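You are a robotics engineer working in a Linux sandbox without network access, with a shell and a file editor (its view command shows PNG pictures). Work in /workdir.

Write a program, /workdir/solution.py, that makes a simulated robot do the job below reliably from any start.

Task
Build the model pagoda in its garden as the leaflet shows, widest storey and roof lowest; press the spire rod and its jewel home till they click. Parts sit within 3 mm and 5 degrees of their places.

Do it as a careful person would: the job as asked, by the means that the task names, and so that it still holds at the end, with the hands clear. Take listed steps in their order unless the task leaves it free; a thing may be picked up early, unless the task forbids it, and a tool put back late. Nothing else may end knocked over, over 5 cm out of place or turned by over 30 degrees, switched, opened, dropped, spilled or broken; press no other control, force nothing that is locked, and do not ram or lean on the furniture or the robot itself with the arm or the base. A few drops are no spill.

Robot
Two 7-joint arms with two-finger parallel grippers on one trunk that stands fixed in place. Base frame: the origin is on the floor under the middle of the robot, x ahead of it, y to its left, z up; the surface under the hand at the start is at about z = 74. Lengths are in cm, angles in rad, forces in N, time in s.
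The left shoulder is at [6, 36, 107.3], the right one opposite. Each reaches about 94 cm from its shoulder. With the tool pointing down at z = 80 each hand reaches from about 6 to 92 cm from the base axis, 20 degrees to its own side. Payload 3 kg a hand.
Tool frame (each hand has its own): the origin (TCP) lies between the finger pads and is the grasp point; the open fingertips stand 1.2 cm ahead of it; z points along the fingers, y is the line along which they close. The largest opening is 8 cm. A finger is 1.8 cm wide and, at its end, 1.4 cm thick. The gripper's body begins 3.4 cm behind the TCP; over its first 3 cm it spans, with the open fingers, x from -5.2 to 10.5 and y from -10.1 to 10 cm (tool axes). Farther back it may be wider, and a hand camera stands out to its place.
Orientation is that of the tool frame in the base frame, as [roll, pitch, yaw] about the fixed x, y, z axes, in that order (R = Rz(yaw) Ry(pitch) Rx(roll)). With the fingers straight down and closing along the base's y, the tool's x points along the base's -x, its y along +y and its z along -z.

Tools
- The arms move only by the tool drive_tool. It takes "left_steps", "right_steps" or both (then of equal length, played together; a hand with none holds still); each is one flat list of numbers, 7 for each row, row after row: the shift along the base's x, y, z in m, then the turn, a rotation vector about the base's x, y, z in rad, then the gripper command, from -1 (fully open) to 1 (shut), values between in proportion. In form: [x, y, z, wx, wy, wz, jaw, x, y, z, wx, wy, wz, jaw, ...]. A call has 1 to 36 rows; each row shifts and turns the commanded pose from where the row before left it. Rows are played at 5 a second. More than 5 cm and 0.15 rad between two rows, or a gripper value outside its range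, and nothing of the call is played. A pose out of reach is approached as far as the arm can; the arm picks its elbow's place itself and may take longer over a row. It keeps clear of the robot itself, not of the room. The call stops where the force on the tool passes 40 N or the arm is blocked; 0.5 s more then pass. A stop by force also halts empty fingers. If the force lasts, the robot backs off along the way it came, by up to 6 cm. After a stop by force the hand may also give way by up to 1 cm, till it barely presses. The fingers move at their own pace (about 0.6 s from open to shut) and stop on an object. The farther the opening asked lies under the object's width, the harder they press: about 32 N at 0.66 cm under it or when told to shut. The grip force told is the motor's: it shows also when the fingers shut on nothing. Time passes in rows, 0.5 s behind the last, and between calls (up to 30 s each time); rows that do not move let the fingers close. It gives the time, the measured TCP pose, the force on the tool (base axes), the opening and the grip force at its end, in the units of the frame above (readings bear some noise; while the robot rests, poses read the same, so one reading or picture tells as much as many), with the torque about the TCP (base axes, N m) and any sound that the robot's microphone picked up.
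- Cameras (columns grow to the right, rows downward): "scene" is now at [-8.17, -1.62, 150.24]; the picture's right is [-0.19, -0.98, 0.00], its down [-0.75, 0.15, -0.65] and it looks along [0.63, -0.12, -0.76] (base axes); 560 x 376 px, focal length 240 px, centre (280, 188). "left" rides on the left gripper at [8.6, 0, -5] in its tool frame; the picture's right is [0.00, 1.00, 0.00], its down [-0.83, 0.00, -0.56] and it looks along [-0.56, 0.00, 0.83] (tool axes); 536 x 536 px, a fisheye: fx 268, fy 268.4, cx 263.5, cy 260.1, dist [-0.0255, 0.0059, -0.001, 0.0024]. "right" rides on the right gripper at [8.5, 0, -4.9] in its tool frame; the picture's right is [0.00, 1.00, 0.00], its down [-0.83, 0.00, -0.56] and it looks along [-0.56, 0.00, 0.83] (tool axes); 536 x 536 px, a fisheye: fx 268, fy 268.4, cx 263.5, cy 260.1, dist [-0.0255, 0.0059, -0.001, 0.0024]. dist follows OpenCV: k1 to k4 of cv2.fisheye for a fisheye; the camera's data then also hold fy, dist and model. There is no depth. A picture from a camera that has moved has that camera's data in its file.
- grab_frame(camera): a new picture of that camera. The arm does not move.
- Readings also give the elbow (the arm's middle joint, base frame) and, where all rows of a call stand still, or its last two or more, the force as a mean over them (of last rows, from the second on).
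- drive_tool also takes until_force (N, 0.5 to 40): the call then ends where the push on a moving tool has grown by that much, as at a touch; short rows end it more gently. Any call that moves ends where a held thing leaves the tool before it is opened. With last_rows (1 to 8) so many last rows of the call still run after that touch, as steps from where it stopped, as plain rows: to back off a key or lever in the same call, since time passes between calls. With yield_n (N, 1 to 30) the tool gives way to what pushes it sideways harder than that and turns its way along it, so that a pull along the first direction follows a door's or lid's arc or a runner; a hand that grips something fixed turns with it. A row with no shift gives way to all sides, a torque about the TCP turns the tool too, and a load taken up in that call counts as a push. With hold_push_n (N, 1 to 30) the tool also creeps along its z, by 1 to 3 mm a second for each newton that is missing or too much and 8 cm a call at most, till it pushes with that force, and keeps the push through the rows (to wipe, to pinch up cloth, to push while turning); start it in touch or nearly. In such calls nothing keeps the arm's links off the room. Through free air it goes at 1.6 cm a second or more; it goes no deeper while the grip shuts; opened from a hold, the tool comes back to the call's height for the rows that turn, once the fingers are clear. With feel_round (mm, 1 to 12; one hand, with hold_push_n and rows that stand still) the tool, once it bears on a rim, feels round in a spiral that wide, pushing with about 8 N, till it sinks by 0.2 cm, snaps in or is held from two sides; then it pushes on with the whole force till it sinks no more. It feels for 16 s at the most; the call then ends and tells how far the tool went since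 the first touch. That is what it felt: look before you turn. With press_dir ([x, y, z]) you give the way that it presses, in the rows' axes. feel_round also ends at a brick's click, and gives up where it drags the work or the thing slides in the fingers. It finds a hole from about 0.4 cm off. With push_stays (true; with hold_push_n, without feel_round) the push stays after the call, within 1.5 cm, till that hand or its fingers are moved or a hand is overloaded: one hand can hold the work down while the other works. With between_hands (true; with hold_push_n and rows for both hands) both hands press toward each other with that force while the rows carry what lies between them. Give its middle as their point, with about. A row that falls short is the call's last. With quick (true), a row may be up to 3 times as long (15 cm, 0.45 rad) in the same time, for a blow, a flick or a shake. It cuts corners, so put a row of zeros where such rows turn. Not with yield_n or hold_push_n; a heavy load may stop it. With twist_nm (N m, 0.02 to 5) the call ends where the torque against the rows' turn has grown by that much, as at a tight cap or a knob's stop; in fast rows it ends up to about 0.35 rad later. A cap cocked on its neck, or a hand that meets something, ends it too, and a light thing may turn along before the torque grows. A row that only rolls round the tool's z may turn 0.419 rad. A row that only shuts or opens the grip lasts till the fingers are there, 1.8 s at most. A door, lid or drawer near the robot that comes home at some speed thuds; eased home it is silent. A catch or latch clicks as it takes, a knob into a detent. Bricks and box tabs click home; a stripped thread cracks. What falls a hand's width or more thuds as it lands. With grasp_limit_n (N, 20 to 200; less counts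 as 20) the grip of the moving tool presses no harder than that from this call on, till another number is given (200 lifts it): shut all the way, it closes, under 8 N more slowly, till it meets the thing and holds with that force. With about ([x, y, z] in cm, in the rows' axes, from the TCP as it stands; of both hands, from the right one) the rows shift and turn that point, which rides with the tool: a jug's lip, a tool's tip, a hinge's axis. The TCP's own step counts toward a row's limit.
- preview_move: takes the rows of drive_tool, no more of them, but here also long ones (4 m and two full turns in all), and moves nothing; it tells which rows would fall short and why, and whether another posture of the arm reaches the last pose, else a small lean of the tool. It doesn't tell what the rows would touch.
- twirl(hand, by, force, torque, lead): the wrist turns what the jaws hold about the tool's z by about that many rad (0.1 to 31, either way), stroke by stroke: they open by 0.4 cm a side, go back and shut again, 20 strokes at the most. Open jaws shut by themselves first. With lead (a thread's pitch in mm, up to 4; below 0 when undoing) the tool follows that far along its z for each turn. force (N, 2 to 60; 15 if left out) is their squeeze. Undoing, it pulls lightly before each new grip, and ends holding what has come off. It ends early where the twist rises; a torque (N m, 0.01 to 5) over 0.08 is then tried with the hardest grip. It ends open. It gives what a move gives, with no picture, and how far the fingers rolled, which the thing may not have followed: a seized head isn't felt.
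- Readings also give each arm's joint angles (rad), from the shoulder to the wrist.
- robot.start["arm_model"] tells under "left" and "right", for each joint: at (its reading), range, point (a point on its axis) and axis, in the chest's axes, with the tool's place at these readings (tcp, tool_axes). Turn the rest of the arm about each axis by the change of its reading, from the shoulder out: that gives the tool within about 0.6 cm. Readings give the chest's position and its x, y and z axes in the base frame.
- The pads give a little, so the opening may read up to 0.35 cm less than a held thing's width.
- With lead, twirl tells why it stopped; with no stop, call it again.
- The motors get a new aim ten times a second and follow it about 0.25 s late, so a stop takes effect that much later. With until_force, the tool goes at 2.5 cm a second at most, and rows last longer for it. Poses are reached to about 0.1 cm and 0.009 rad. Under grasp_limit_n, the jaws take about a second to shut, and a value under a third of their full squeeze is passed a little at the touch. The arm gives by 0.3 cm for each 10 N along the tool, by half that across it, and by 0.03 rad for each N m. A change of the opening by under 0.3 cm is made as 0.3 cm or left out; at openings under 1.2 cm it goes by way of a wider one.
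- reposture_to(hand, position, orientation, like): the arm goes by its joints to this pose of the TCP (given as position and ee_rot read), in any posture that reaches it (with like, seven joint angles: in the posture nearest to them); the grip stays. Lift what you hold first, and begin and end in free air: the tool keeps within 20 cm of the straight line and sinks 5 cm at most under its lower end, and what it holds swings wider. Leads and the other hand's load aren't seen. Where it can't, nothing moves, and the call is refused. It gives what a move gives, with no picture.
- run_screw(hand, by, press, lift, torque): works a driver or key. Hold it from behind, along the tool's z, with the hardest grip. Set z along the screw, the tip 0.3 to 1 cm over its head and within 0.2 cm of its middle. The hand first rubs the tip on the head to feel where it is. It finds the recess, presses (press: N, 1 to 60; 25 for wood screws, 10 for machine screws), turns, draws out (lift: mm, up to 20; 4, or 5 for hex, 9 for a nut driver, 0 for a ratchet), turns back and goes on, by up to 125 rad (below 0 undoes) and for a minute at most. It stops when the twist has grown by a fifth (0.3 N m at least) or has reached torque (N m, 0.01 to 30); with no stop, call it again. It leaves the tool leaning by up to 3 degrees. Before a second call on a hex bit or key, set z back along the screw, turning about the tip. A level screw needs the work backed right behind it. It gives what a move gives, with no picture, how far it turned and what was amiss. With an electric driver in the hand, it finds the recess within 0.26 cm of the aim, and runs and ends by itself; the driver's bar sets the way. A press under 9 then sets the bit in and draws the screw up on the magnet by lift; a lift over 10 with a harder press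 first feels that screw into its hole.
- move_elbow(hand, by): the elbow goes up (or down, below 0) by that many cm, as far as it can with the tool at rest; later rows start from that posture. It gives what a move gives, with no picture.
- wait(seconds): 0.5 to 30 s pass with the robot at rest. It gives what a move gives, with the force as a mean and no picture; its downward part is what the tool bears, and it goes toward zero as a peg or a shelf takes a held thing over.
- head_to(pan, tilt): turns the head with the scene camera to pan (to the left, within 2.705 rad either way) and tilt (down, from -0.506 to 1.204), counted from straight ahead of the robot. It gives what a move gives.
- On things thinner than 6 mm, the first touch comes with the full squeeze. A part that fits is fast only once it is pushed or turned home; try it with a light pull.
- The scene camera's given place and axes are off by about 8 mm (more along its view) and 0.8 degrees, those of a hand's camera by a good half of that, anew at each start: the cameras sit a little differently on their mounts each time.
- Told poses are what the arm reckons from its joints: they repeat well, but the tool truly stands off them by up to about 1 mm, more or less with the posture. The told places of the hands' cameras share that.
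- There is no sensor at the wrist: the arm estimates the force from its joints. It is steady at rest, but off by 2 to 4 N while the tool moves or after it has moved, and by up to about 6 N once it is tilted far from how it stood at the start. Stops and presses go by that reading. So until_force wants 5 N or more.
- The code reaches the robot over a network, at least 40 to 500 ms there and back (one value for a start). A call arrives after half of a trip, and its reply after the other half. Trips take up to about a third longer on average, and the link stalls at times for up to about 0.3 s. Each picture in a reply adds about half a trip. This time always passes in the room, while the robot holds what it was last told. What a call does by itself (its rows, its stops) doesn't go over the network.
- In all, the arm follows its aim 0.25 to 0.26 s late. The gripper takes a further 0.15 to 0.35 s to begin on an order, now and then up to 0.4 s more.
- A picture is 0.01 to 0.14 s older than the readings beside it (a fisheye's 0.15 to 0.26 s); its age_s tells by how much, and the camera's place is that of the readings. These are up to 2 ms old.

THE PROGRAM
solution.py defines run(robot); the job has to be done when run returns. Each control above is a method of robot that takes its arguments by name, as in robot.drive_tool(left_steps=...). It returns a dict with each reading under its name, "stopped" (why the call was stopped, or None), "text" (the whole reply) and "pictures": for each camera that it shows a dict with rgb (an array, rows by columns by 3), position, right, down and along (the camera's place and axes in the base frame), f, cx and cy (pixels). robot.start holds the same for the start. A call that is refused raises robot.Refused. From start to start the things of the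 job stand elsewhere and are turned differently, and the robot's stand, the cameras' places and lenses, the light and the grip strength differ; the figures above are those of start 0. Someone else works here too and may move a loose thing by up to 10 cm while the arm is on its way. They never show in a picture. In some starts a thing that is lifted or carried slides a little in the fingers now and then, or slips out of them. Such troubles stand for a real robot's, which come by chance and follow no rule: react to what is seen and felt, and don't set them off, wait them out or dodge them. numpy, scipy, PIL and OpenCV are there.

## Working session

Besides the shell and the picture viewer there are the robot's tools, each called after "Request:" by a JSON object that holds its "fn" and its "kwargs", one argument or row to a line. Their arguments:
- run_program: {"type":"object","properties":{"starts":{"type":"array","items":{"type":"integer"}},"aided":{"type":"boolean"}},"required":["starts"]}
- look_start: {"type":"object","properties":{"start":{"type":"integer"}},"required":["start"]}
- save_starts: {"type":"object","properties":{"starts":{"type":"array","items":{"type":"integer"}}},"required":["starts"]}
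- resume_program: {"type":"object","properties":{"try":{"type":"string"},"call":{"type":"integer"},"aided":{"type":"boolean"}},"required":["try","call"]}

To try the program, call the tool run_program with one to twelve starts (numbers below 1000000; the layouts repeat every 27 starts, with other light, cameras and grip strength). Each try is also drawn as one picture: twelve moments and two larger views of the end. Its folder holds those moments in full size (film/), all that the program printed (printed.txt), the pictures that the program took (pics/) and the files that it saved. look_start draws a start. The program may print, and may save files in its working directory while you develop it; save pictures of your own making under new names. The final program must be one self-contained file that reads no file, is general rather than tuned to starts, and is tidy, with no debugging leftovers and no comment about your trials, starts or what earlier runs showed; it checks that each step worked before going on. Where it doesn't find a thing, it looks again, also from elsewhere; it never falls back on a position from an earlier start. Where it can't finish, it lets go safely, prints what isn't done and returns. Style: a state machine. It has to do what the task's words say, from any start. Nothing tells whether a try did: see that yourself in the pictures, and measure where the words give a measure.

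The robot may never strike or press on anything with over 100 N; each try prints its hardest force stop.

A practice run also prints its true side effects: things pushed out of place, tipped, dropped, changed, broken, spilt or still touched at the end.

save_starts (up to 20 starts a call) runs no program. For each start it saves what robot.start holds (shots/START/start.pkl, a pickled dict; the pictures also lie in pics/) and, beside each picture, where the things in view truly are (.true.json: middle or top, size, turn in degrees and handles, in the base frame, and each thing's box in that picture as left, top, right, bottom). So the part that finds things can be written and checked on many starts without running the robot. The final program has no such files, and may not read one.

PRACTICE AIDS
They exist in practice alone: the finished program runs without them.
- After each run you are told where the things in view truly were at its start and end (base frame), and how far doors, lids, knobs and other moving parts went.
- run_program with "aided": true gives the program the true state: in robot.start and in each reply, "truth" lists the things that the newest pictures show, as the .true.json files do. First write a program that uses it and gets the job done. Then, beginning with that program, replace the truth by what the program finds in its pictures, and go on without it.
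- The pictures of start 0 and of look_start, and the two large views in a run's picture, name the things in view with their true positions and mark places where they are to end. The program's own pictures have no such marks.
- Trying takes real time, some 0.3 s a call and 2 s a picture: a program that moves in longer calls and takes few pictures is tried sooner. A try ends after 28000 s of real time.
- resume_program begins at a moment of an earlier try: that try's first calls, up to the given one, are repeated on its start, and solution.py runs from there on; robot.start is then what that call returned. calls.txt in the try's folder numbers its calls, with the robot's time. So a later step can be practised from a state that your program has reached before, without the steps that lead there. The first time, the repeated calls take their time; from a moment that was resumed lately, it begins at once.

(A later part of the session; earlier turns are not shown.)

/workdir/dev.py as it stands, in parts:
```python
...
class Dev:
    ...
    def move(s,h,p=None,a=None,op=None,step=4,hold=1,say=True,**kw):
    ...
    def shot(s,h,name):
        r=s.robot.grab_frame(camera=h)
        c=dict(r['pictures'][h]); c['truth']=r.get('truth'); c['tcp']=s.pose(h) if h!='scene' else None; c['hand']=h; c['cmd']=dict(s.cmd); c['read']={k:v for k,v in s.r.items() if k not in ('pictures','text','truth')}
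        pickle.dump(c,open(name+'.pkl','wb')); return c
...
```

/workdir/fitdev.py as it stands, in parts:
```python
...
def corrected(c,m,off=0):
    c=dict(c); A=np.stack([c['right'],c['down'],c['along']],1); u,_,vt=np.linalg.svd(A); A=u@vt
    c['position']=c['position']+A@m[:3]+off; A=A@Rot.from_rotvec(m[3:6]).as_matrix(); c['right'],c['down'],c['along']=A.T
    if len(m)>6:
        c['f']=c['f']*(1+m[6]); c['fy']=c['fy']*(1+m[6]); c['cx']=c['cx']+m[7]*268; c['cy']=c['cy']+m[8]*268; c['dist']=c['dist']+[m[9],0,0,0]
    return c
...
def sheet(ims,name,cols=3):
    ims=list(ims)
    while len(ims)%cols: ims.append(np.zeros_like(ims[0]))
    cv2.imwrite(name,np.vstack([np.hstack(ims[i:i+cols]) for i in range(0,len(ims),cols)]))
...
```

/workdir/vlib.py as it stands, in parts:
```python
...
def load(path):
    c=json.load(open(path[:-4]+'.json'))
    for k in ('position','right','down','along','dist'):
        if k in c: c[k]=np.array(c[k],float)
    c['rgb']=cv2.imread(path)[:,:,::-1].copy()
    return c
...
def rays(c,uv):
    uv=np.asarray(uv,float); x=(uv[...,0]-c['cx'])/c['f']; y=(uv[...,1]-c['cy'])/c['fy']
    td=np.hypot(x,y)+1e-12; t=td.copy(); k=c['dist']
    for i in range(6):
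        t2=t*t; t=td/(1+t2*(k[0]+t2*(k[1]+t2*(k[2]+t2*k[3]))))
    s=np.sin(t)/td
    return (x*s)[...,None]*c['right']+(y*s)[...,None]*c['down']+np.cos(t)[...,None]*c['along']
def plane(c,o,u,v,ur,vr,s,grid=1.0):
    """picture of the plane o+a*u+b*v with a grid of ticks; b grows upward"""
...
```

Request:
{"fn": "run_program", "kwargs": {
  "starts": [3,4,10],
  "aided": true
}}

```text
start 3: the program ran to its end; ended at 89 s after 56 calls; force stops 1, the hardest at 40 N; side effects: none; picture: runs/012_start3/film.png
truly, at the start (base frame, cm): widest pagoda storey middle [36.5, -4.8, 75.1], turned -158.0 degrees; widest pagoda roof middle [59.2, -67.5, 75.4], turned 136.0 degrees; wide pagoda storey middle [41.0, -15.4, 75.1], turned -59.0 degrees; wide pagoda roof middle [78.6, -46.8, 75.4], turned 73.0 degrees; middling pagoda storey middle [65.9, 21.7, 75.1], turned 69.0 degrees; middling pagoda roof middle [39.7, -38.2, 75.4], turned -87.0 degrees; narrow pagoda storey middle [86.3, 4.5, 75.1], turned -110.0 degrees; narrow pagoda roof middle [74.4, -60.6, 75.4], turned -179.0 degrees; narrowest pagoda storey middle [82.5, -20.8, 75.1], turned 117.0 degrees; narrowest pagoda roof middle [77.7, -31.5, 76.0], turned -64.0 degrees; model lantern middle [84.2, -1.7, 76.3], turned -61.0 degrees; model lantern middle [80.8, -8.9, 76.3], turned 51.0 degrees; model tree middle [44.2, 7.1, 78.1], turned -23.0 degrees; model stair middle [56.5, 7.1, 75.0], turned -1.0 degrees; spire dome middle [53.0, -3.3, 74.6], turned 47.0 degrees; ring stack middle [44.7, -27.7, 75.7], turned 104.0 degrees
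truly, at the end (base frame, cm): widest pagoda storey middle [36.5, -4.8, 75.1], turned -158.0 degrees; widest pagoda roof middle [59.2, -67.5, 75.4], turned 136.0 degrees; wide pagoda storey middle [41.0, -15.4, 75.1], turned -59.0 degrees; wide pagoda roof middle [78.6, -46.8, 75.4], turned 73.0 degrees; middling pagoda storey middle [65.9, 21.7, 75.1], turned 69.0 degrees; middling pagoda roof middle [39.7, -38.2, 75.4], turned -87.0 degrees; narrow pagoda storey middle [86.3, 4.5, 75.1], turned -110.0 degrees; narrow pagoda roof middle [74.4, -60.6, 75.4], turned -179.0 degrees; narrowest pagoda storey middle [82.5, -20.8, 75.1], turned 117.0 degrees; narrowest pagoda roof middle [77.7, -31.5, 76.0], turned -64.0 degrees; model lantern middle [84.2, -1.7, 76.3], turned -61.0 degrees; model lantern middle [80.8, -8.9, 76.3], turned 51.0 degrees; model tree middle [44.8, 7.2, 78.2], turned -27.0 degrees; model stair middle [56.5, 7.1, 75.0], turned -1.0 degrees; spire dome middle [53.0, -3.3, 74.6], turned 47.0 degrees; ring stack middle [44.7, -27.7, 75.7], turned 104.0 degrees
before 5.0 0 [([44.2, 7.1, 78.1], 0, -23.0)]
left [44.2  7.1 79. ] 2.3 -> [44.17, 7.16, 78.96] [3.141, 0.0, 3.14] F [-1.0, 1.1, 0.7] op 5.51 0.1 None 9.8 {}
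left [44.2  7.1 79. ] 2.5 -> [44.16, 7.15, 78.99] [3.141, 0.0, 3.14] F [-1.0, 1.3, 1.4] op 2.61 33.9 None 12.6 {}
held [([44.2, 7.2, 81.1], 1, -23.0)]
before 5.25 0 [([44.2, 7.1, 78.2], 0, -23.0)]
left [44.2   7.1  79.25] 2.0 -> [44.11, 7.17, 79.2] [3.141, 0.0, 3.14] F [0.2, 0.1, -0.4] op 5.51 0.0 None 26.5 {}
left [44.2   7.1  79.25] 2.1 -> [44.11, 7.17, 79.21] [3.141, 0.0, 3.142] F [0.2, -0.1, -0.3] op 2.58 34.5 None 29.2 {}
held [([44.2, 7.2, 81.2], 1, -24.0)]
before 4.65 30 [([44.2, 7.1, 78.2], 0, -24.0)]
left [44.2   7.1  78.65] 2.3 -> [44.17, 7.18, 78.6] [3.141, 0.529, -3.138] F [-0.6, -1.6, 0.5] op 5.48 0.0 None 45.4 {}
left [44.2   7.1  78.65] 2.5 -> [44.11, 7.15, 78.88] [3.14, 0.524, -3.138] F [-2.3, -0.9, 8.3] op 2.64 34.3 None 48.1 {}
held [([44.9, 7.2, 80.9], 1, -27.0)]
[0, 0] 75.4 75.37 [0.4, 0.1, 0.2]
[0, 0] 75.25 75.23 [0.5, 0.2, 0.8]
[0, 0] 75.1 75.22 [-0.3, 1.1, 6.4]
[0, 0] 74.95 75.22 [-0.9, 1.6, 10.0]
[0, 30] 75.7 75.65 [-0.1, -0.1, 0.6]
[0, 30] 75.55 75.57 [-0.4, 0.1, 0.6]
[0, 30] 75.4 75.52 [0.2, 0.7, 3.8]
[0, 30] 75.25 75.5 [0.7, 1.5, 10.4]
[0, -45] 75.7 75.66 [2.1, 1.1, -0.2]
[0, -45] 75.55 75.52 [2.3, 1.7, -0.2]
[0, -45] 75.4 75.5 [1.9, 2.2, 2.6]
[0, -45] 75.25 75.5 [0.1, 2.8, 10.5]

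start 4: the program crashed; ended at 50 s after 37 calls; force stops 2, the hardest at 206 N; side effects: none; picture: runs/012_start4/film.png
truly, at the start (base frame, cm): widest pagoda storey middle [39.0, -14.4, 75.1], turned -138.0 degrees; widest pagoda roof middle [51.6, -50.8, 75.4], turned -148.0 degrees; wide pagoda storey middle [66.4, 25.3, 75.1], turned 156.0 degrees; wide pagoda roof middle [80.7, -36.7, 75.4], turned 12.0 degrees; middling pagoda storey middle [82.7, 6.0, 75.1], turned -129.0 degrees; middling pagoda roof middle [60.3, -33.5, 75.4], turned -170.0 degrees; narrow pagoda storey middle [48.2, -8.9, 75.1], turned -175.0 degrees; narrow pagoda roof middle [75.9, -59.6, 75.4], turned 43.0 degrees; narrowest pagoda storey middle [65.3, 1.4, 75.1], turned 122.0 degrees; narrowest pagoda roof middle [74.9, -14.4, 76.0], turned -97.0 degrees; model lantern middle [54.6, 6.6, 76.3], turned 38.0 degrees; model lantern middle [66.8, 18.0, 76.3], turned -175.0 degrees; model tree middle [39.8, 27.0, 78.1], turned 126.0 degrees; model stair middle [57.7, 15.0, 75.0], turned -25.0 degrees; spire dome middle [84.0, -0.5, 74.6], turned 58.0 degrees; ring stack middle [83.0, -22.0, 75.7], turned -88.0 degrees
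truly, at the end (base frame, cm): widest pagoda storey middle [39.0, -14.4, 75.1], turned -138.0 degrees; widest pagoda roof middle [51.6, -50.8, 75.4], turned -148.0 degrees; wide pagoda storey middle [66.4, 25.3, 75.1], turned 156.0 degrees; wide pagoda roof middle [80.7, -36.7, 75.4], turned 12.0 degrees; middling pagoda storey middle [82.7, 6.0, 75.1], turned -129.0 degrees; middling pagoda roof middle [60.3, -33.5, 75.4], turned -170.0 degrees; narrow pagoda storey middle [48.2, -8.9, 75.1], turned -175.0 degrees; narrow pagoda roof middle [75.9, -59.6, 75.4], turned 43.0 degrees; narrowest pagoda storey middle [65.3, 1.4, 75.1], turned 122.0 degrees; narrowest pagoda roof middle [74.9, -14.4, 76.0], turned -97.0 degrees; model lantern middle [54.6, 6.6, 76.3], turned 38.0 degrees; model lantern middle [66.8, 18.0, 76.3], turned -175.0 degrees; model tree middle [34.6, 22.9, 75.5], turned 124.0 degrees; model stair middle [57.7, 15.0, 75.0], turned -25.0 degrees; spire dome middle [84.0, -0.5, 74.6], turned 58.0 degrees; ring stack middle [83.0, -22.0, 75.7], turned -88.0 degrees
before 6.7 0 [([39.8, 27.0, 78.1], 0, 126.0)]
left [39.8 27.  80.7] 1.9 -> [39.73, 26.98, 80.64] [3.142, -0.002, 3.14] F [0.4, -0.7, 3.4] op 5.5 0.0 None 8.3 {}
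left [39.8 27.  80.7] 2.5 -> [39.76, 26.98, 80.74] [3.142, -0.002, 3.14] F [1.1, -0.6, 4.6] op 1.91 41.2 None 10.8 {}
held [([39.8, 27.0, 81.1], 0, 127.0)]
before 6.4 0 [([39.8, 27.0, 78.2], 0, 127.0)]
left [39.8 27.  80.4] 1.9 -> [39.78, 26.99, 80.31] [3.142, -0.002, 3.14] F [0.4, -1.1, 3.5] op 5.5 0.2 None 22.3 {}
left [39.8 27.  80.4] 1.8 -> [39.81, 26.96, 80.63] [3.141, 0.002, -3.141] F [0.3, -0.6, 7.4] op 1.97 41.1 None 24.3 {}
held [([39.8, 27.0, 80.8], 0, 127.0)]
before 6.15 30 [([39.7, 27.0, 78.2], 0, 127.0)]
left [39.7  27.   80.15] 2.0 -> [39.66, 26.98, 80.19] [3.136, 0.524, 3.14] F [-1.3, 1.7, 2.1] op 5.5 0.0 None 38.1 {}
left [39.7  27.   80.15] 1.8 -> [39.54, 26.95, 80.47] [3.138, 0.522, 3.138] F [-2.3, 2.3, 12.9] op 2.29 40.0 None 40.2 {}
held [([40.3, 27.0, 80.4], 5, 127.0)]
Traceback (most recent call last):
  File "solution.py", line 20, in run
    d.move(h,[45,36,80],a,say=False); d.move(h,[45,36,75.9],say=False,step=1)
                                      ~~~~~~^^^^^^^^^^^^^^^^^^^^^^^^^^^^^^^^^
  File "/workdir/dev.py", line 30, in move
    r=s.robot.drive_tool(**{h+'_steps':[float(x) for q in rows[:36] for x in q]},**kw); s.r=r; rows=rows[36:]
Refused: row 1 steps farther than a row can; nothing moved

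start 10: the program ran to its end; ended at 75 s after 42 calls; force stops 0; side effects: none; picture: runs/012_start10/film.png
truly, at the start (base frame, cm): widest pagoda storey middle [43.6, -4.9, 75.1], turned -42.0 degrees; widest pagoda roof middle [56.8, -52.2, 75.4], turned 101.0 degrees; wide pagoda storey middle [37.8, 20.3, 75.1], turned 48.0 degrees; wide pagoda roof middle [65.0, -35.3, 75.4], turned 106.0 degrees; middling pagoda storey middle [84.0, 21.1, 75.1], turned -32.0 degrees; middling pagoda roof middle [38.9, -20.3, 75.4], turned 121.0 degrees; narrow pagoda storey middle [73.8, -8.8, 75.1], turned 10.0 degrees; narrow pagoda roof middle [76.1, -59.3, 75.4], turned -4.0 degrees; narrowest pagoda storey middle [41.6, 5.1, 75.1], turned -75.0 degrees; narrowest pagoda roof middle [75.5, -20.7, 76.0], turned -80.0 degrees; model lantern middle [82.4, 5.0, 76.3], turned -106.0 degrees; model lantern middle [66.6, 7.2, 76.3], turned 98.0 degrees; model tree middle [49.2, 14.8, 78.1], turned 54.0 degrees; model stair middle [54.9, 1.9, 75.0], turned -119.0 degrees; spire dome middle [81.3, -3.8, 74.6], turned -100.0 degrees; ring stack middle [79.3, -10.7, 75.7], turned -110.0 degrees
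truly, at the end (base frame, cm): widest pagoda storey middle [43.6, -4.9, 75.1], turned -42.0 degrees; widest pagoda roof middle [56.8, -52.2, 75.4], turned 101.0 degrees; wide pagoda storey middle [37.8, 20.3, 75.1], turned 48.0 degrees; wide pagoda roof middle [65.0, -35.3, 75.4], turned 106.0 degrees; middling pagoda storey middle [84.0, 21.1, 75.1], turned -32.0 degrees; middling pagoda roof middle [38.9, -20.3, 75.4], turned 121.0 degrees; narrow pagoda storey middle [73.8, -8.8, 75.1], turned 10.0 degrees; narrow pagoda roof middle [76.1, -59.3, 75.4], turned -4.0 degrees; narrowest pagoda storey middle [41.6, 5.1, 75.1], turned -75.0 degrees; narrowest pagoda roof middle [75.5, -20.7, 76.0], turned -80.0 degrees; model lantern middle [82.4, 5.0, 76.3], turned -106.0 degrees; model lantern middle [66.6, 7.2, 76.3], turned 98.0 degrees; model tree middle [49.2, 14.8, 78.2], turned 54.0 degrees; model stair middle [54.9, 1.9, 75.0], turned -119.0 degrees; spire dome middle [81.3, -3.8, 74.6], turned -100.0 degrees; ring stack middle [79.3, -10.7, 75.7], turned -110.0 degrees
before 4.9 -30 [([49.2, 14.8, 78.1], 0, 54.0)]
left [49.2 14.8 78.9] 2.3 -> [49.17, 14.79, 78.92] [3.141, -0.52, 3.14] F [-1.1, 0.7, 0.1] op 5.51 0.0 None 10.3 {}
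left [49.2 14.8 78.9] 2.1 -> [49.21, 14.78, 79.15] [3.141, -0.52, 3.14] F [-0.6, 0.2, 6.0] op 2.64 28.9 None 13.2 {}
held [([49.0, 14.8, 80.9], 1, 54.0)]
before 5.4 30 [([48.9, 14.8, 78.2], 0, 54.0)]
left [48.9 14.8 79.4] 2.3 -> [48.85, 14.79, 79.4] [-3.136, 0.527, 3.14] F [-1.2, -0.5, 0.0] op 5.54 0.1 None 30.5 {}
left [48.9 14.8 79.4] 2.4 -> [48.85, 14.79, 79.4] [-3.136, 0.527, 3.14] F [-1.3, -0.7, 0.1] op 2.65 29.5 None 33.8 {}
held [([48.9, 14.8, 81.1], 1, 54.0)]
before 6.7 30 [([48.9, 14.8, 78.2], 0, 54.0)]
left [48.9 14.8 80.7] 2.3 -> [48.84, 14.82, 80.68] [-3.136, 0.523, -3.138] F [-0.7, -0.7, 0.4] op 5.46 0.0 None 49.4 {}
left [48.9 14.8 80.7] 2.3 -> [48.82, 14.79, 80.92] [-3.138, 0.525, -3.14] F [-1.5, -1.2, 5.0] op 2.01 29.1 None 52.6 {}
held [([49.1, 14.8, 80.9], 2, 54.0)]
[0, 0] 75.4 75.39 [-1.0, 0.2, -0.1]
[0, 0] 75.25 75.29 [-1.0, -0.1, 0.2]
[0, 0] 75.1 75.23 [-1.5, -0.5, 3.4]
[0, 0] 74.95 75.23 [-2.7, 0.7, 9.9]
```

```bash
cd /workdir; tail -12 runs/012_start4/calls.txt | cut -c1-420; echo; grep -n -i "stop" runs/012_start3/calls.txt | cut -c1-400; ls -la --time-style=full-iso runs/012_start*/printed.txt
```

```text
25 35.3 s drive_tool
26 35.4 s grab_frame
27 38.1 s drive_tool
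28 38.2 s grab_frame
29 40.2 s drive_tool
30 41.8 s drive_tool
31 41.8 s grab_frame
32 43.2 s drive_tool
33 45.5 s drive_tool
34 47.1 s drive_tool
35 48.1 s drive_tool
36 49.7 s drive_tool

-rw-r--r-- 1 agent agent 1103 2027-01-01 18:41:42.391495767 +0000 runs/012_start10/printed.txt
-rw-r--r-- 1 agent agent 1383 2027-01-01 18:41:55.707220123 +0000 runs/012_start3/printed.txt
-rw-r--r-- 1 agent agent 1813 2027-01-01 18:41:22.885906266 +0000 runs/012_start4/printed.txt
```

View /workdir/runs/012_start4/film.png

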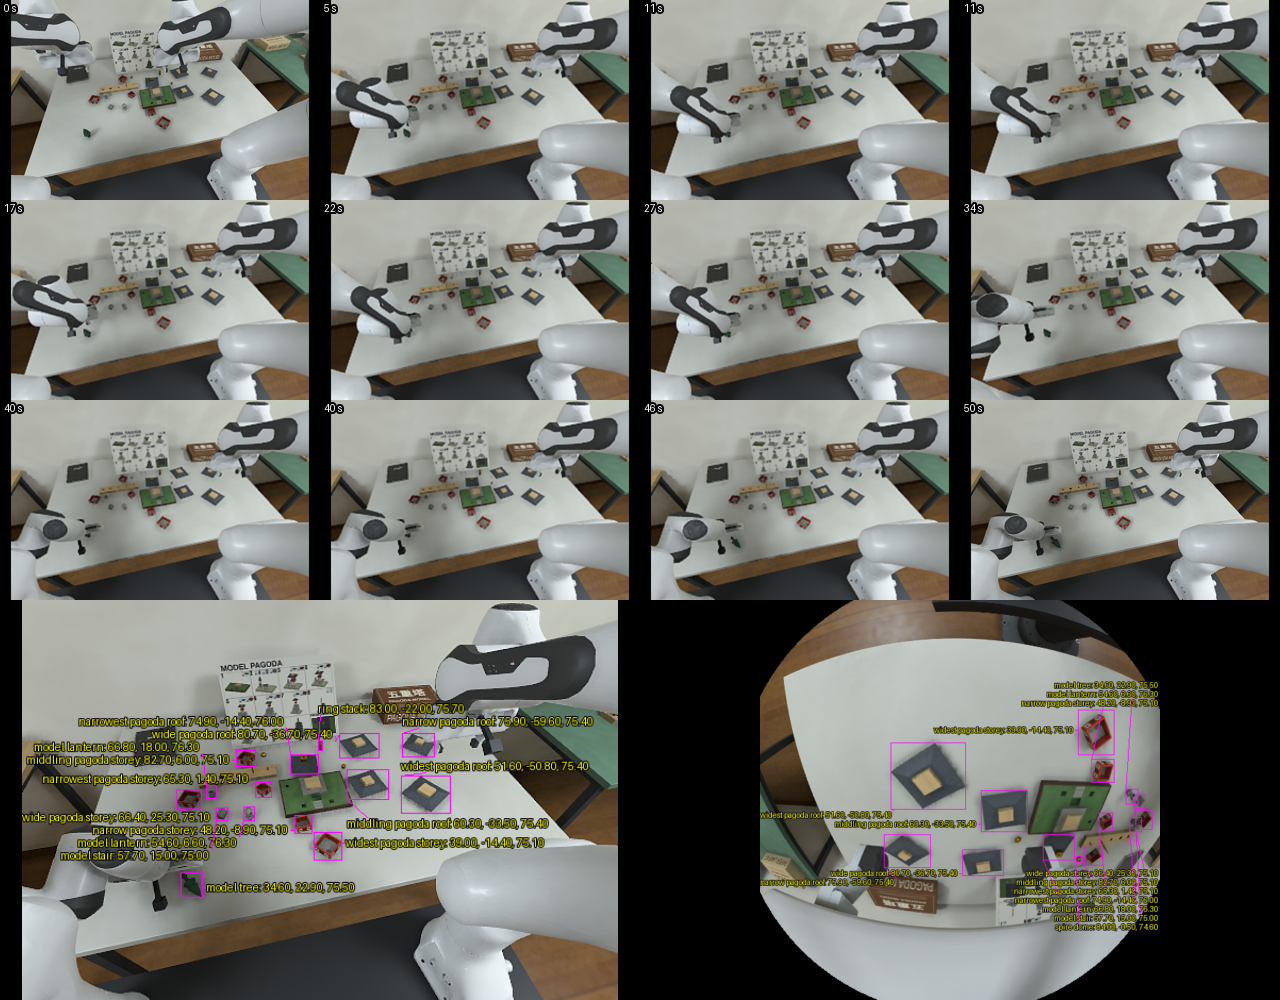

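```bash
cd /workdir; cat > solution.py <<'E'
import sys; sys.path.insert(0,'/workdir')
from dev import *
def run(robot):
    d=Dev(robot); h='left'
    print(robot.start['text'])
    r=d.move(h,[45,36,95],[0,0],op=3); print(r['text'])
    d.shot('scene','a')
    robot.head_to(pan=0.7,tilt=0.9); d.shot('scene','b')
E
```

```text
(no output)
```

Request:
{"fn": "resume_program", "kwargs": {
  "try": "012_start4",
  "call": 34
}}

```text
start 4: the program ran to its end; ended at 50 s after 4 calls; force stops 1, the hardest at 40 N; side effects: none; picture: runs/013_start4/film.png
truly, at the start (base frame, cm): widest pagoda storey middle [39.0, -14.4, 75.1], turned -138.0 degrees; widest pagoda roof middle [51.6, -50.8, 75.4], turned -148.0 degrees; wide pagoda storey middle [66.4, 25.3, 75.1], turned 156.0 degrees; wide pagoda roof middle [80.7, -36.7, 75.4], turned 12.0 degrees; middling pagoda storey middle [82.7, 6.0, 75.1], turned -129.0 degrees; middling pagoda roof middle [60.3, -33.5, 75.4], turned -170.0 degrees; narrow pagoda storey middle [48.2, -8.9, 75.1], turned -175.0 degrees; narrow pagoda roof middle [75.9, -59.6, 75.4], turned 43.0 degrees; narrowest pagoda storey middle [65.3, 1.4, 75.1], turned 122.0 degrees; narrowest pagoda roof middle [74.9, -14.4, 76.0], turned -97.0 degrees; model lantern middle [54.6, 6.6, 76.3], turned 38.0 degrees; model lantern middle [66.8, 18.0, 76.3], turned -175.0 degrees; model tree middle [39.8, 27.0, 78.1], turned 126.0 degrees; model stair middle [57.7, 15.0, 75.0], turned -25.0 degrees; spire dome middle [84.0, -0.5, 74.6], turned 58.0 degrees; ring stack middle [83.0, -22.0, 75.7], turned -88.0 degrees
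truly, at the end (base frame, cm): widest pagoda storey middle [39.0, -14.4, 75.1], turned -138.0 degrees; widest pagoda roof middle [51.6, -50.8, 75.4], turned -148.0 degrees; wide pagoda storey middle [66.4, 25.3, 75.1], turned 156.0 degrees; wide pagoda roof middle [80.7, -36.7, 75.4], turned 12.0 degrees; middling pagoda storey middle [82.7, 6.0, 75.1], turned -129.0 degrees; middling pagoda roof middle [60.3, -33.5, 75.4], turned -170.0 degrees; narrow pagoda storey middle [48.2, -8.9, 75.1], turned -175.0 degrees; narrow pagoda roof middle [75.9, -59.6, 75.4], turned 43.0 degrees; narrowest pagoda storey middle [65.3, 1.4, 75.1], turned 122.0 degrees; narrowest pagoda roof middle [74.9, -14.4, 76.0], turned -97.0 degrees; model lantern middle [54.6, 6.6, 76.3], turned 38.0 degrees; model lantern middle [66.8, 18.0, 76.3], turned -175.0 degrees; model tree middle [34.6, 22.9, 75.5], turned 124.0 degrees; model stair middle [57.7, 15.0, 75.0], turned -25.0 degrees; spire dome middle [84.0, -0.5, 74.6], turned 58.0 degrees; ring stack middle [83.0, -22.0, 75.7], turned -88.0 degrees
t: 47.1
left_position: [39.63, 27.02, 84.22]
left_ee_rot: [3.138, 0.524, 3.136]
left_force: [0.1, 1.1, 1.6]
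left_wrist_torque: [-0.02, 0.14, -0.09]
left_opening: 5.5
left_finger_force: 0.1
left_joint angles: [1.588, -0.485, -1.613, 2.871, -2.217, 0.511, 1.997]
left_elbow: [14.48, 50.9, 135.09]
left hand out of reach, approached as far as the arm can: row 3 (row 3: the arm would meet the robot's body; short by 2.0 cm and 0.0 rad)
right_position: [39.95, -44.93, 105.02]
right_ee_rot: [3.141, 0.0, 3.14]
right_force: [2.1, -2.2, -2.0]
right_wrist_torque: [0.18, 0.03, -0.13]
right_opening: 8.0
right_finger_force: 0.0
right_joint angles: [-0.059, -0.607, -0.192, 2.698, -0.126, 1.045, -0.15]
right_elbow: [-5.52, -36.9, 137.9]
left joints allow a turn about the tool's z of: [6.283, 0.0]
chest position: [-0.0, 0.0, 107.31]
chest axes: [[1.0, 0.0, -0.0001], [0.0, 1.0, 0.0], [0.0001, 0.0, 1.0]]
head pan, tilt: [-0.22, 0.853]
stops so far: 1, the hardest at 40 N
left [45. 36. 95.] 0.8 -> [41.0, 29.33, 86.95] [3.14, 0.388, -3.14] F [-1.7, -1.3, 1.1] op 3.0 0.1 None 48.2 {'left hand out of reach, approached as far as the arm can': "row 2 (row 2: the arm would meet the robot's body; short by 3.6 cm and 0.122 rad)"}
t: 48.2
left_position: [41.0, 29.33, 86.95]
left_ee_rot: [3.14, 0.388, -3.14]
left_force: [-1.7, -1.3, 1.1]
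left_wrist_torque: [0.0, 0.02, 0.0]
left_opening: 3.0
left_finger_force: 0.1
left_joint angles: [1.218, -0.22, -1.307, 2.841, -1.768, 0.171, 1.616]
left_elbow: [11.8, 43.29, 138.59]
left hand out of reach, approached as far as the arm can: row 2 (row 2: the arm would meet the robot's body; short by 3.6 cm and 0.122 rad)
right_position: [39.94, -44.94, 105.02]
right_ee_rot: [3.141, 0.0, 3.14]
right_force: [1.8, -0.8, -1.8]
right_wrist_torque: [-0.16, 0.13, -0.06]
right_opening: 8.0
right_finger_force: 0.0
right_joint angles: [-0.059, -0.607, -0.192, 2.698, -0.126, 1.045, -0.15]
right_elbow: [-5.52, -36.9, 137.9]
left joints allow a turn about the tool's z of: [5.411, 0.0]
chest position: [-0.01, 0.01, 107.31]
chest axes: [[1.0, 0.0, 0.0], [0.0, 1.0, -0.0001], [0.0, 0.0001, 1.0]]
head pan, tilt: [-0.22, 0.853]
stops so far: 1, the hardest at 40 N
```

```bash
cd /workdir; ls runs/005_start0/*.pkl runs/009_start0/*.pkl runs/010_start0/*.pkl runs/008_start0/*.pkl | xargs -n1 basename | tr '\n' ' '; echo; cat f3.py | cut -c1-260; python - <<'E'
import pickle,numpy as np
np.set_printoptions(precision=3,suppress=True,linewidth=170)
print(pickle.load(open('cal1.pkl','rb')))
for t in pickle.load(open('truth27.pkl','rb'))[0]: print(t['name'],t['centre'],t['size'],t['yaw'])
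E
```

```text
dome_a.pkl garden_a.pkl garden_b.pkl garden_c.pkl garden_d.pkl garden_e.pkl jewel_a.pkl jewel_b.pkl lantern_a.pkl lantern_b.pkl leafR.pkl leafT.pkl ring_a.pkl ring_b.pkl rod_a.pkl roof_a.pkl roof_b.pkl stair_a.pkl stair_b.pkl stair_c.pkl storey_a.pkl storey_b.pkl toproof_a.pkl toproof_b.pkl tree_a.pkl rodgrip.pkl rodheld.pkl rodhover.pkl rodover.pkl rodside.pkl roof0.pkl roof1.pkl jew0.pkl jew1.pkl jew2.pkl jew3.pkl rodfree.pkl rodin.pkl jaway.pkl jfree.pkl jin.pkl jover1.pkl jover2.pkl 
from fitdev import *
from vlib import plane
par=pickle.load(open('cal1.pkl','rb'))
L=lambda r,n: (lambda c: corrected(c,par[c['hand']],par['loff'] if c['hand']=='left' else 0))(pickle.load(open(f'runs/{r}_start0/{n}.pkl','rb')))
G=par['pose'][:3]
ims=[plane(L('005','garden_b'),G+[-8,0,0],[0,-1,0],[0,0,1],(-3,3),(-.5,2.5),130,.5),
plane(L('005','garden_b'),G+[2.6-4,0,0],[0,-1,0],[0,0,1],(-1,5),(1,4),130,.5),
plane(L('005','garden_b'),G+[2.6-2.47,0,0],[0,-1,0],[0,0,1],(-3,3),(1.5,4.5),130,.5)]
for n in ('fing2',):
    c=L('007',n); p,R=c['tcp']
    ims.append(plane(c,p+R[:,0]*0.9,R[:,1],-R[:,2],(-3,3),(-1.6,1.4),130,.5))
c=L('007','cal_right0'); p,R=c['tcp']
ims.append(plane(c,p+R[:,0]*0.9,R[:,1],-R[:,2],(0,6),(-1.6,1.4),130,.5))
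c=L('007','cal_left9'); p,R=c['tcp']
ims.append(plane(c,p+R[:,0]*0.9,R[:,1],-R[:,2],(0,6),(-1.6,1.4),130,.5))
sheet([cv2.convertScaleAbs(i,alpha=1.5) for i in ims],'v/a.png',2)
{'g': array([ 7.452, 10.444,  1.575,  7.91 , 10.915,  1.613,  2.597,  3.986,  2.546,  2.467,  3.587,  2.33 ,  3.345, -5.198,  4.499,  0.72 ,  4.494,  8.402,  0.521, -2.816,
        1.123,  1.546, -6.8  ,  1.05 ,  0.45 ,  1.398,  0.295]), 'pose': array([ 59.829, -15.041,  74.   ,   0.   ,   0.   ,  -0.001]), 'right': array([ 0.277, -0.061, -1.306, -0.003,  0.001,  0.011,  0.   ,  0.   ,  0.   ,  0.   ]), 'left': array([-0.034, -0.56 , -1.179, -0.001,  0.   ,  0.005,  0.   ,  0.   ,  0.   ,  0.   ]), 'loff': array([-0.095, -0.085,  0.024]), 'off': array([[-0.011,  0.021,  0.005],
       [ 0.006, -0.002,  0.01 ],
       [-0.012,  0.004,  0.011],
       [-0.009,  0.002,  0.003],
       [-0.019,  0.023,  0.002],
       [ 0.001, -0.011, -0.01 ],
       [-0.003,  0.017, -0.004],
       [ 0.023, -0.046,  0.004],
       [ 0.007,  0.042, -0.006],
       [ 0.007,  0.008,  0.004],
       [ 0.003, -0.003,  0.006],
       [-0.005,  0.002,  0.002],
       [-0.   ,  0.001, -0.004],
       [-0.006, -0.008, -0.009],
       [ 0.031, -0.032,  0.003],
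       [-0.007, -0.011,  0.004],
       [ 0.006, -0.002, -0.015],
       [-0.012, -0.007, -0.004]])}
widest pagoda storey [38.0, -6.1, 75.1] [5.8, 5.8, 2.2] -60.0
widest pagoda roof [54.4, -52.7, 75.4] [11.4, 11.4, 2.9] 132.0
wide pagoda storey [53.2, 12.2, 75.1] [5.3, 5.3, 2.2] 80.0
wide pagoda roof [72.1, -36.2, 75.4] [10.9, 10.9, 2.9] -94.0
middling pagoda storey [82.5, -1.4, 75.1] [4.8, 4.8, 2.2] -162.0
middling pagoda roof [39.4, -27.3, 75.4] [10.4, 10.4, 2.9] 137.0
narrow pagoda storey [43.1, 22.6, 75.1] [4.3, 4.3, 2.2] 98.0
narrow pagoda roof [73.4, -50.4, 75.4] [9.9, 9.9, 2.9] -96.0
narrowest pagoda storey [66.8, 17.1, 75.1] [3.8, 3.8, 2.2] -120.0
narrowest pagoda roof [79.7, -13.4, 76.0] [9.4, 9.4, 4.1] -82.0
model lantern [38.1, 14.2, 76.3] [2.3, 2.3, 4.7] 138.0
model lantern [46.8, 13.4, 76.3] [2.3, 2.3, 4.7] 79.0
model tree [88.1, 20.0, 78.1] [3.4, 3.4, 8.3] 175.0
model stair [67.6, 31.2, 75.0] [3.0, 2.2, 2.0] 125.0
spire dome [79.3, 19.4, 74.6] [2.1, 2.1, 1.2] 86.0
ring stack [68.3, 8.8, 75.7] [1.7, 1.7, 3.4] 55.0
```

```bash
cd /workdir; cat > v/s2.py <<'E'
from fitdev import *
from vlib import plane
par=pickle.load(open('cal1.pkl','rb'))
L=lambda r,n: (lambda c: corrected(c,par[c['hand']],par['loff'] if c['hand']=='left' else 0))(pickle.load(open(f'runs/{r}_start0/{n}.pkl','rb')))
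def side(c,o,ur,vr,s,yaw=None,off=0):
    o=np.array(o,float); a=o-c['position']; a[2]=0; a/=np.linalg.norm(a)
    if yaw is not None:
        k=np.round((np.degrees(np.arctan2(a[1],a[0]))-yaw)/90); y=np.radians(yaw+90*k); a=np.array([np.cos(y),np.sin(y),0])
    d=o-c['position']; print('elev',np.degrees(np.arctan2(-d[2],np.hypot(*d[:2]))).round(),np.linalg.norm(d).round(1))
    return cv2.convertScaleAbs(plane(c,o-a*off,np.cross(a,[0,0,1]),[0,0,1],ur,vr,s,.5),alpha=1.4)
if __name__=='__main__':
  ims=[side(L('005','dome_a'),[79.3,19.4,74],(-2,2),(-1,3),100),side(L('005','ring_a'),[68.3,8.8,74],(-2,2),(-.3,3.7),100),side(L('005','ring_b'),[68.3,8.8,74],(-2,2),(-.3,3.7),100),
  side(L('005','stair_a'),[67.6,31.2,74],(-2,2),(-.7,3.3),100,125),side(L('005','stair_b'),[67.6,31.2,74],(-2,2),(-.7,3.3),100,125),side(L('005','stair_c'),[67.6,31.2,74],(-2,2),(-.7,3.3),100,125)]
  for r,n in (('010','jover1'),('010','jaway')):
    c=L(r,n); print(c['hand'],c['position']); 
    ims.append(c['rgb'][::-1,::-1,::-1][70:470,70:470])
  sheet(ims,'v/a.png',4)
E
python v/s2.py
```

```text
elev 72.0 21.6
elev 29.0 14.1
elev 81.0 15.2
elev 27.0 13.8
elev 67.0 11.1
elev 28.0 13.7
right [ 78.921 -19.956  94.257]
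right [ 78.074 -24.775  93.738]
```

View /workdir/v/a.png

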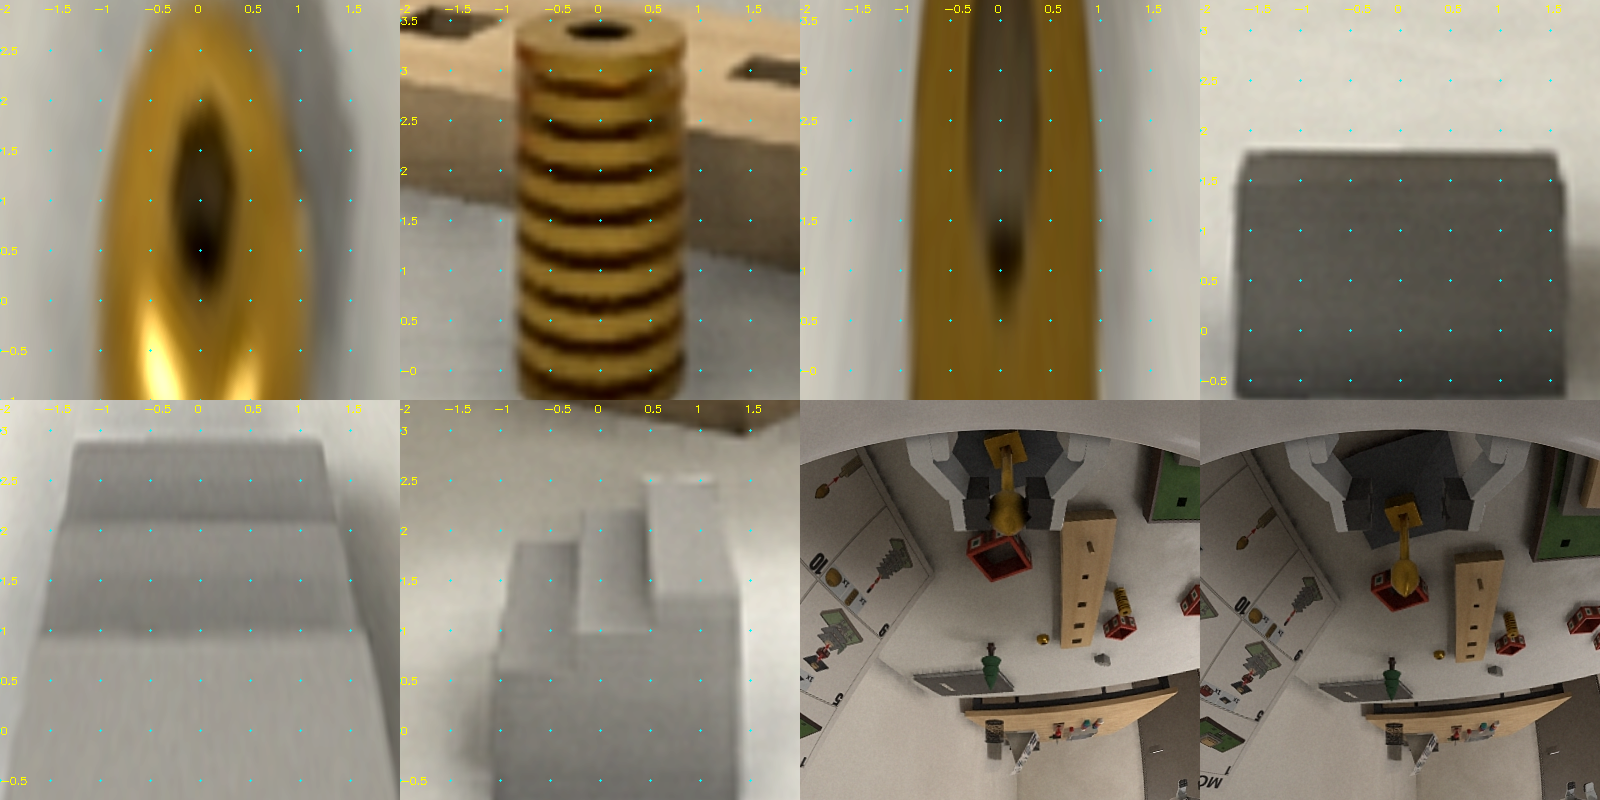

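```bash
cd /workdir; df -h . | tail -1; cat > v/s3.py <<'E'
from vlib import *
import glob
from fitdev import sheet
H=np.zeros((3,400,400)); tabs=[]
for s in range(27):
  for h in ('left','right'):
    c=load(f'shots/{s}/pics/000_{h}.png'); v,u=np.mgrid[:536,:536]; d=rays(c,np.stack([u,v],-1))
    t=(74-c['position'][2])/d[...,2]; X=c['position']+t[...,None]*d
    ok=(t>0)&(t<55)&(X[...,0]>30)&(X[...,0]<92)&(X[...,1]>-72)&(X[...,1]<40)&(v<322)&(np.hypot(u-263,v-260)<270)
    im=cv2.GaussianBlur(c['rgb'].astype(np.float32),(0,0),.7)+4
    tab=np.median(im[ok],0); tabs.append(np.r_[tab,np.percentile(im[ok][:,1],[25,75,98])])
    g=cv2.morphologyEx(im[...,1],cv2.MORPH_GRADIENT,np.ones((3,3)))/im[...,1]
    L=np.log(im[ok&(g<.25)]/tab); a=L[:,0]-L[:,1]; b=L[:,2]-L[:,1]; l=L.max(1)
    H[0]+=np.histogram2d(-b,a,400,[[-1,2],[-1,2]])[0]
    n=(abs(a)<.25)&(b>-.25); H[1]+=np.histogram2d(-l[n],b[n],400,[[-.5,2.5],[-.4,.6]])[0]
    n=(b<-.2)&(a>0); H[2]+=np.histogram2d(-l[n],b[n],400,[[-.5,2.5],[-2,0]])[0]
tabs=np.array(tabs); print(tabs.min(0),tabs.max(0)); print(tabs[:8].round())
ims=[]
for k,(xr,yr) in enumerate([((-1,2),(1,-2)),((-.4,.6),(.5,-2.5)),((-2,0),(.5,-2.5))]):
    im=cv2.applyColorMap((np.log1p(H[k])*32).clip(0,255).astype(np.uint8),cv2.COLORMAP_INFERNO); im=cv2.resize(im,(520,520))
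    for i in range(11): 
        cv2.putText(im,'%.2f'%(xr[0]+(xr[1]-xr[0])*i/10),(52*i,12),0,.35,(255,255,0)); cv2.putText(im,'%.2f'%(yr[0]+(yr[1]-yr[0])*i/10),(0,52*i+4),0,.35,(0,255,0))
        for j in range(11): cv2.circle(im,(52*i,52*j),1,(255,255,255))
    ims.append(im)
sheet(ims,'v/a.png')
E
python v/s3.py
```

```text
/dev/vda        252G  1.7G   80G   3% /
[120.488 117.44  105.415  76.063 137.627 152.123] [258.025 256.491 227.948 231.621 258.505 258.987]
[[176. 174. 166. 150. 184. 198.]
 [147. 138. 128.  89. 152. 178.]
 [150. 142. 126. 125. 151. 169.]
 [134. 128. 113. 105. 139. 152.]
 [177. 174. 169. 152. 186. 202.]
 [168. 162. 151. 107. 182. 218.]
 [173. 170. 152. 148. 183. 193.]
 [147. 139. 119.  93. 160. 185.]]
```

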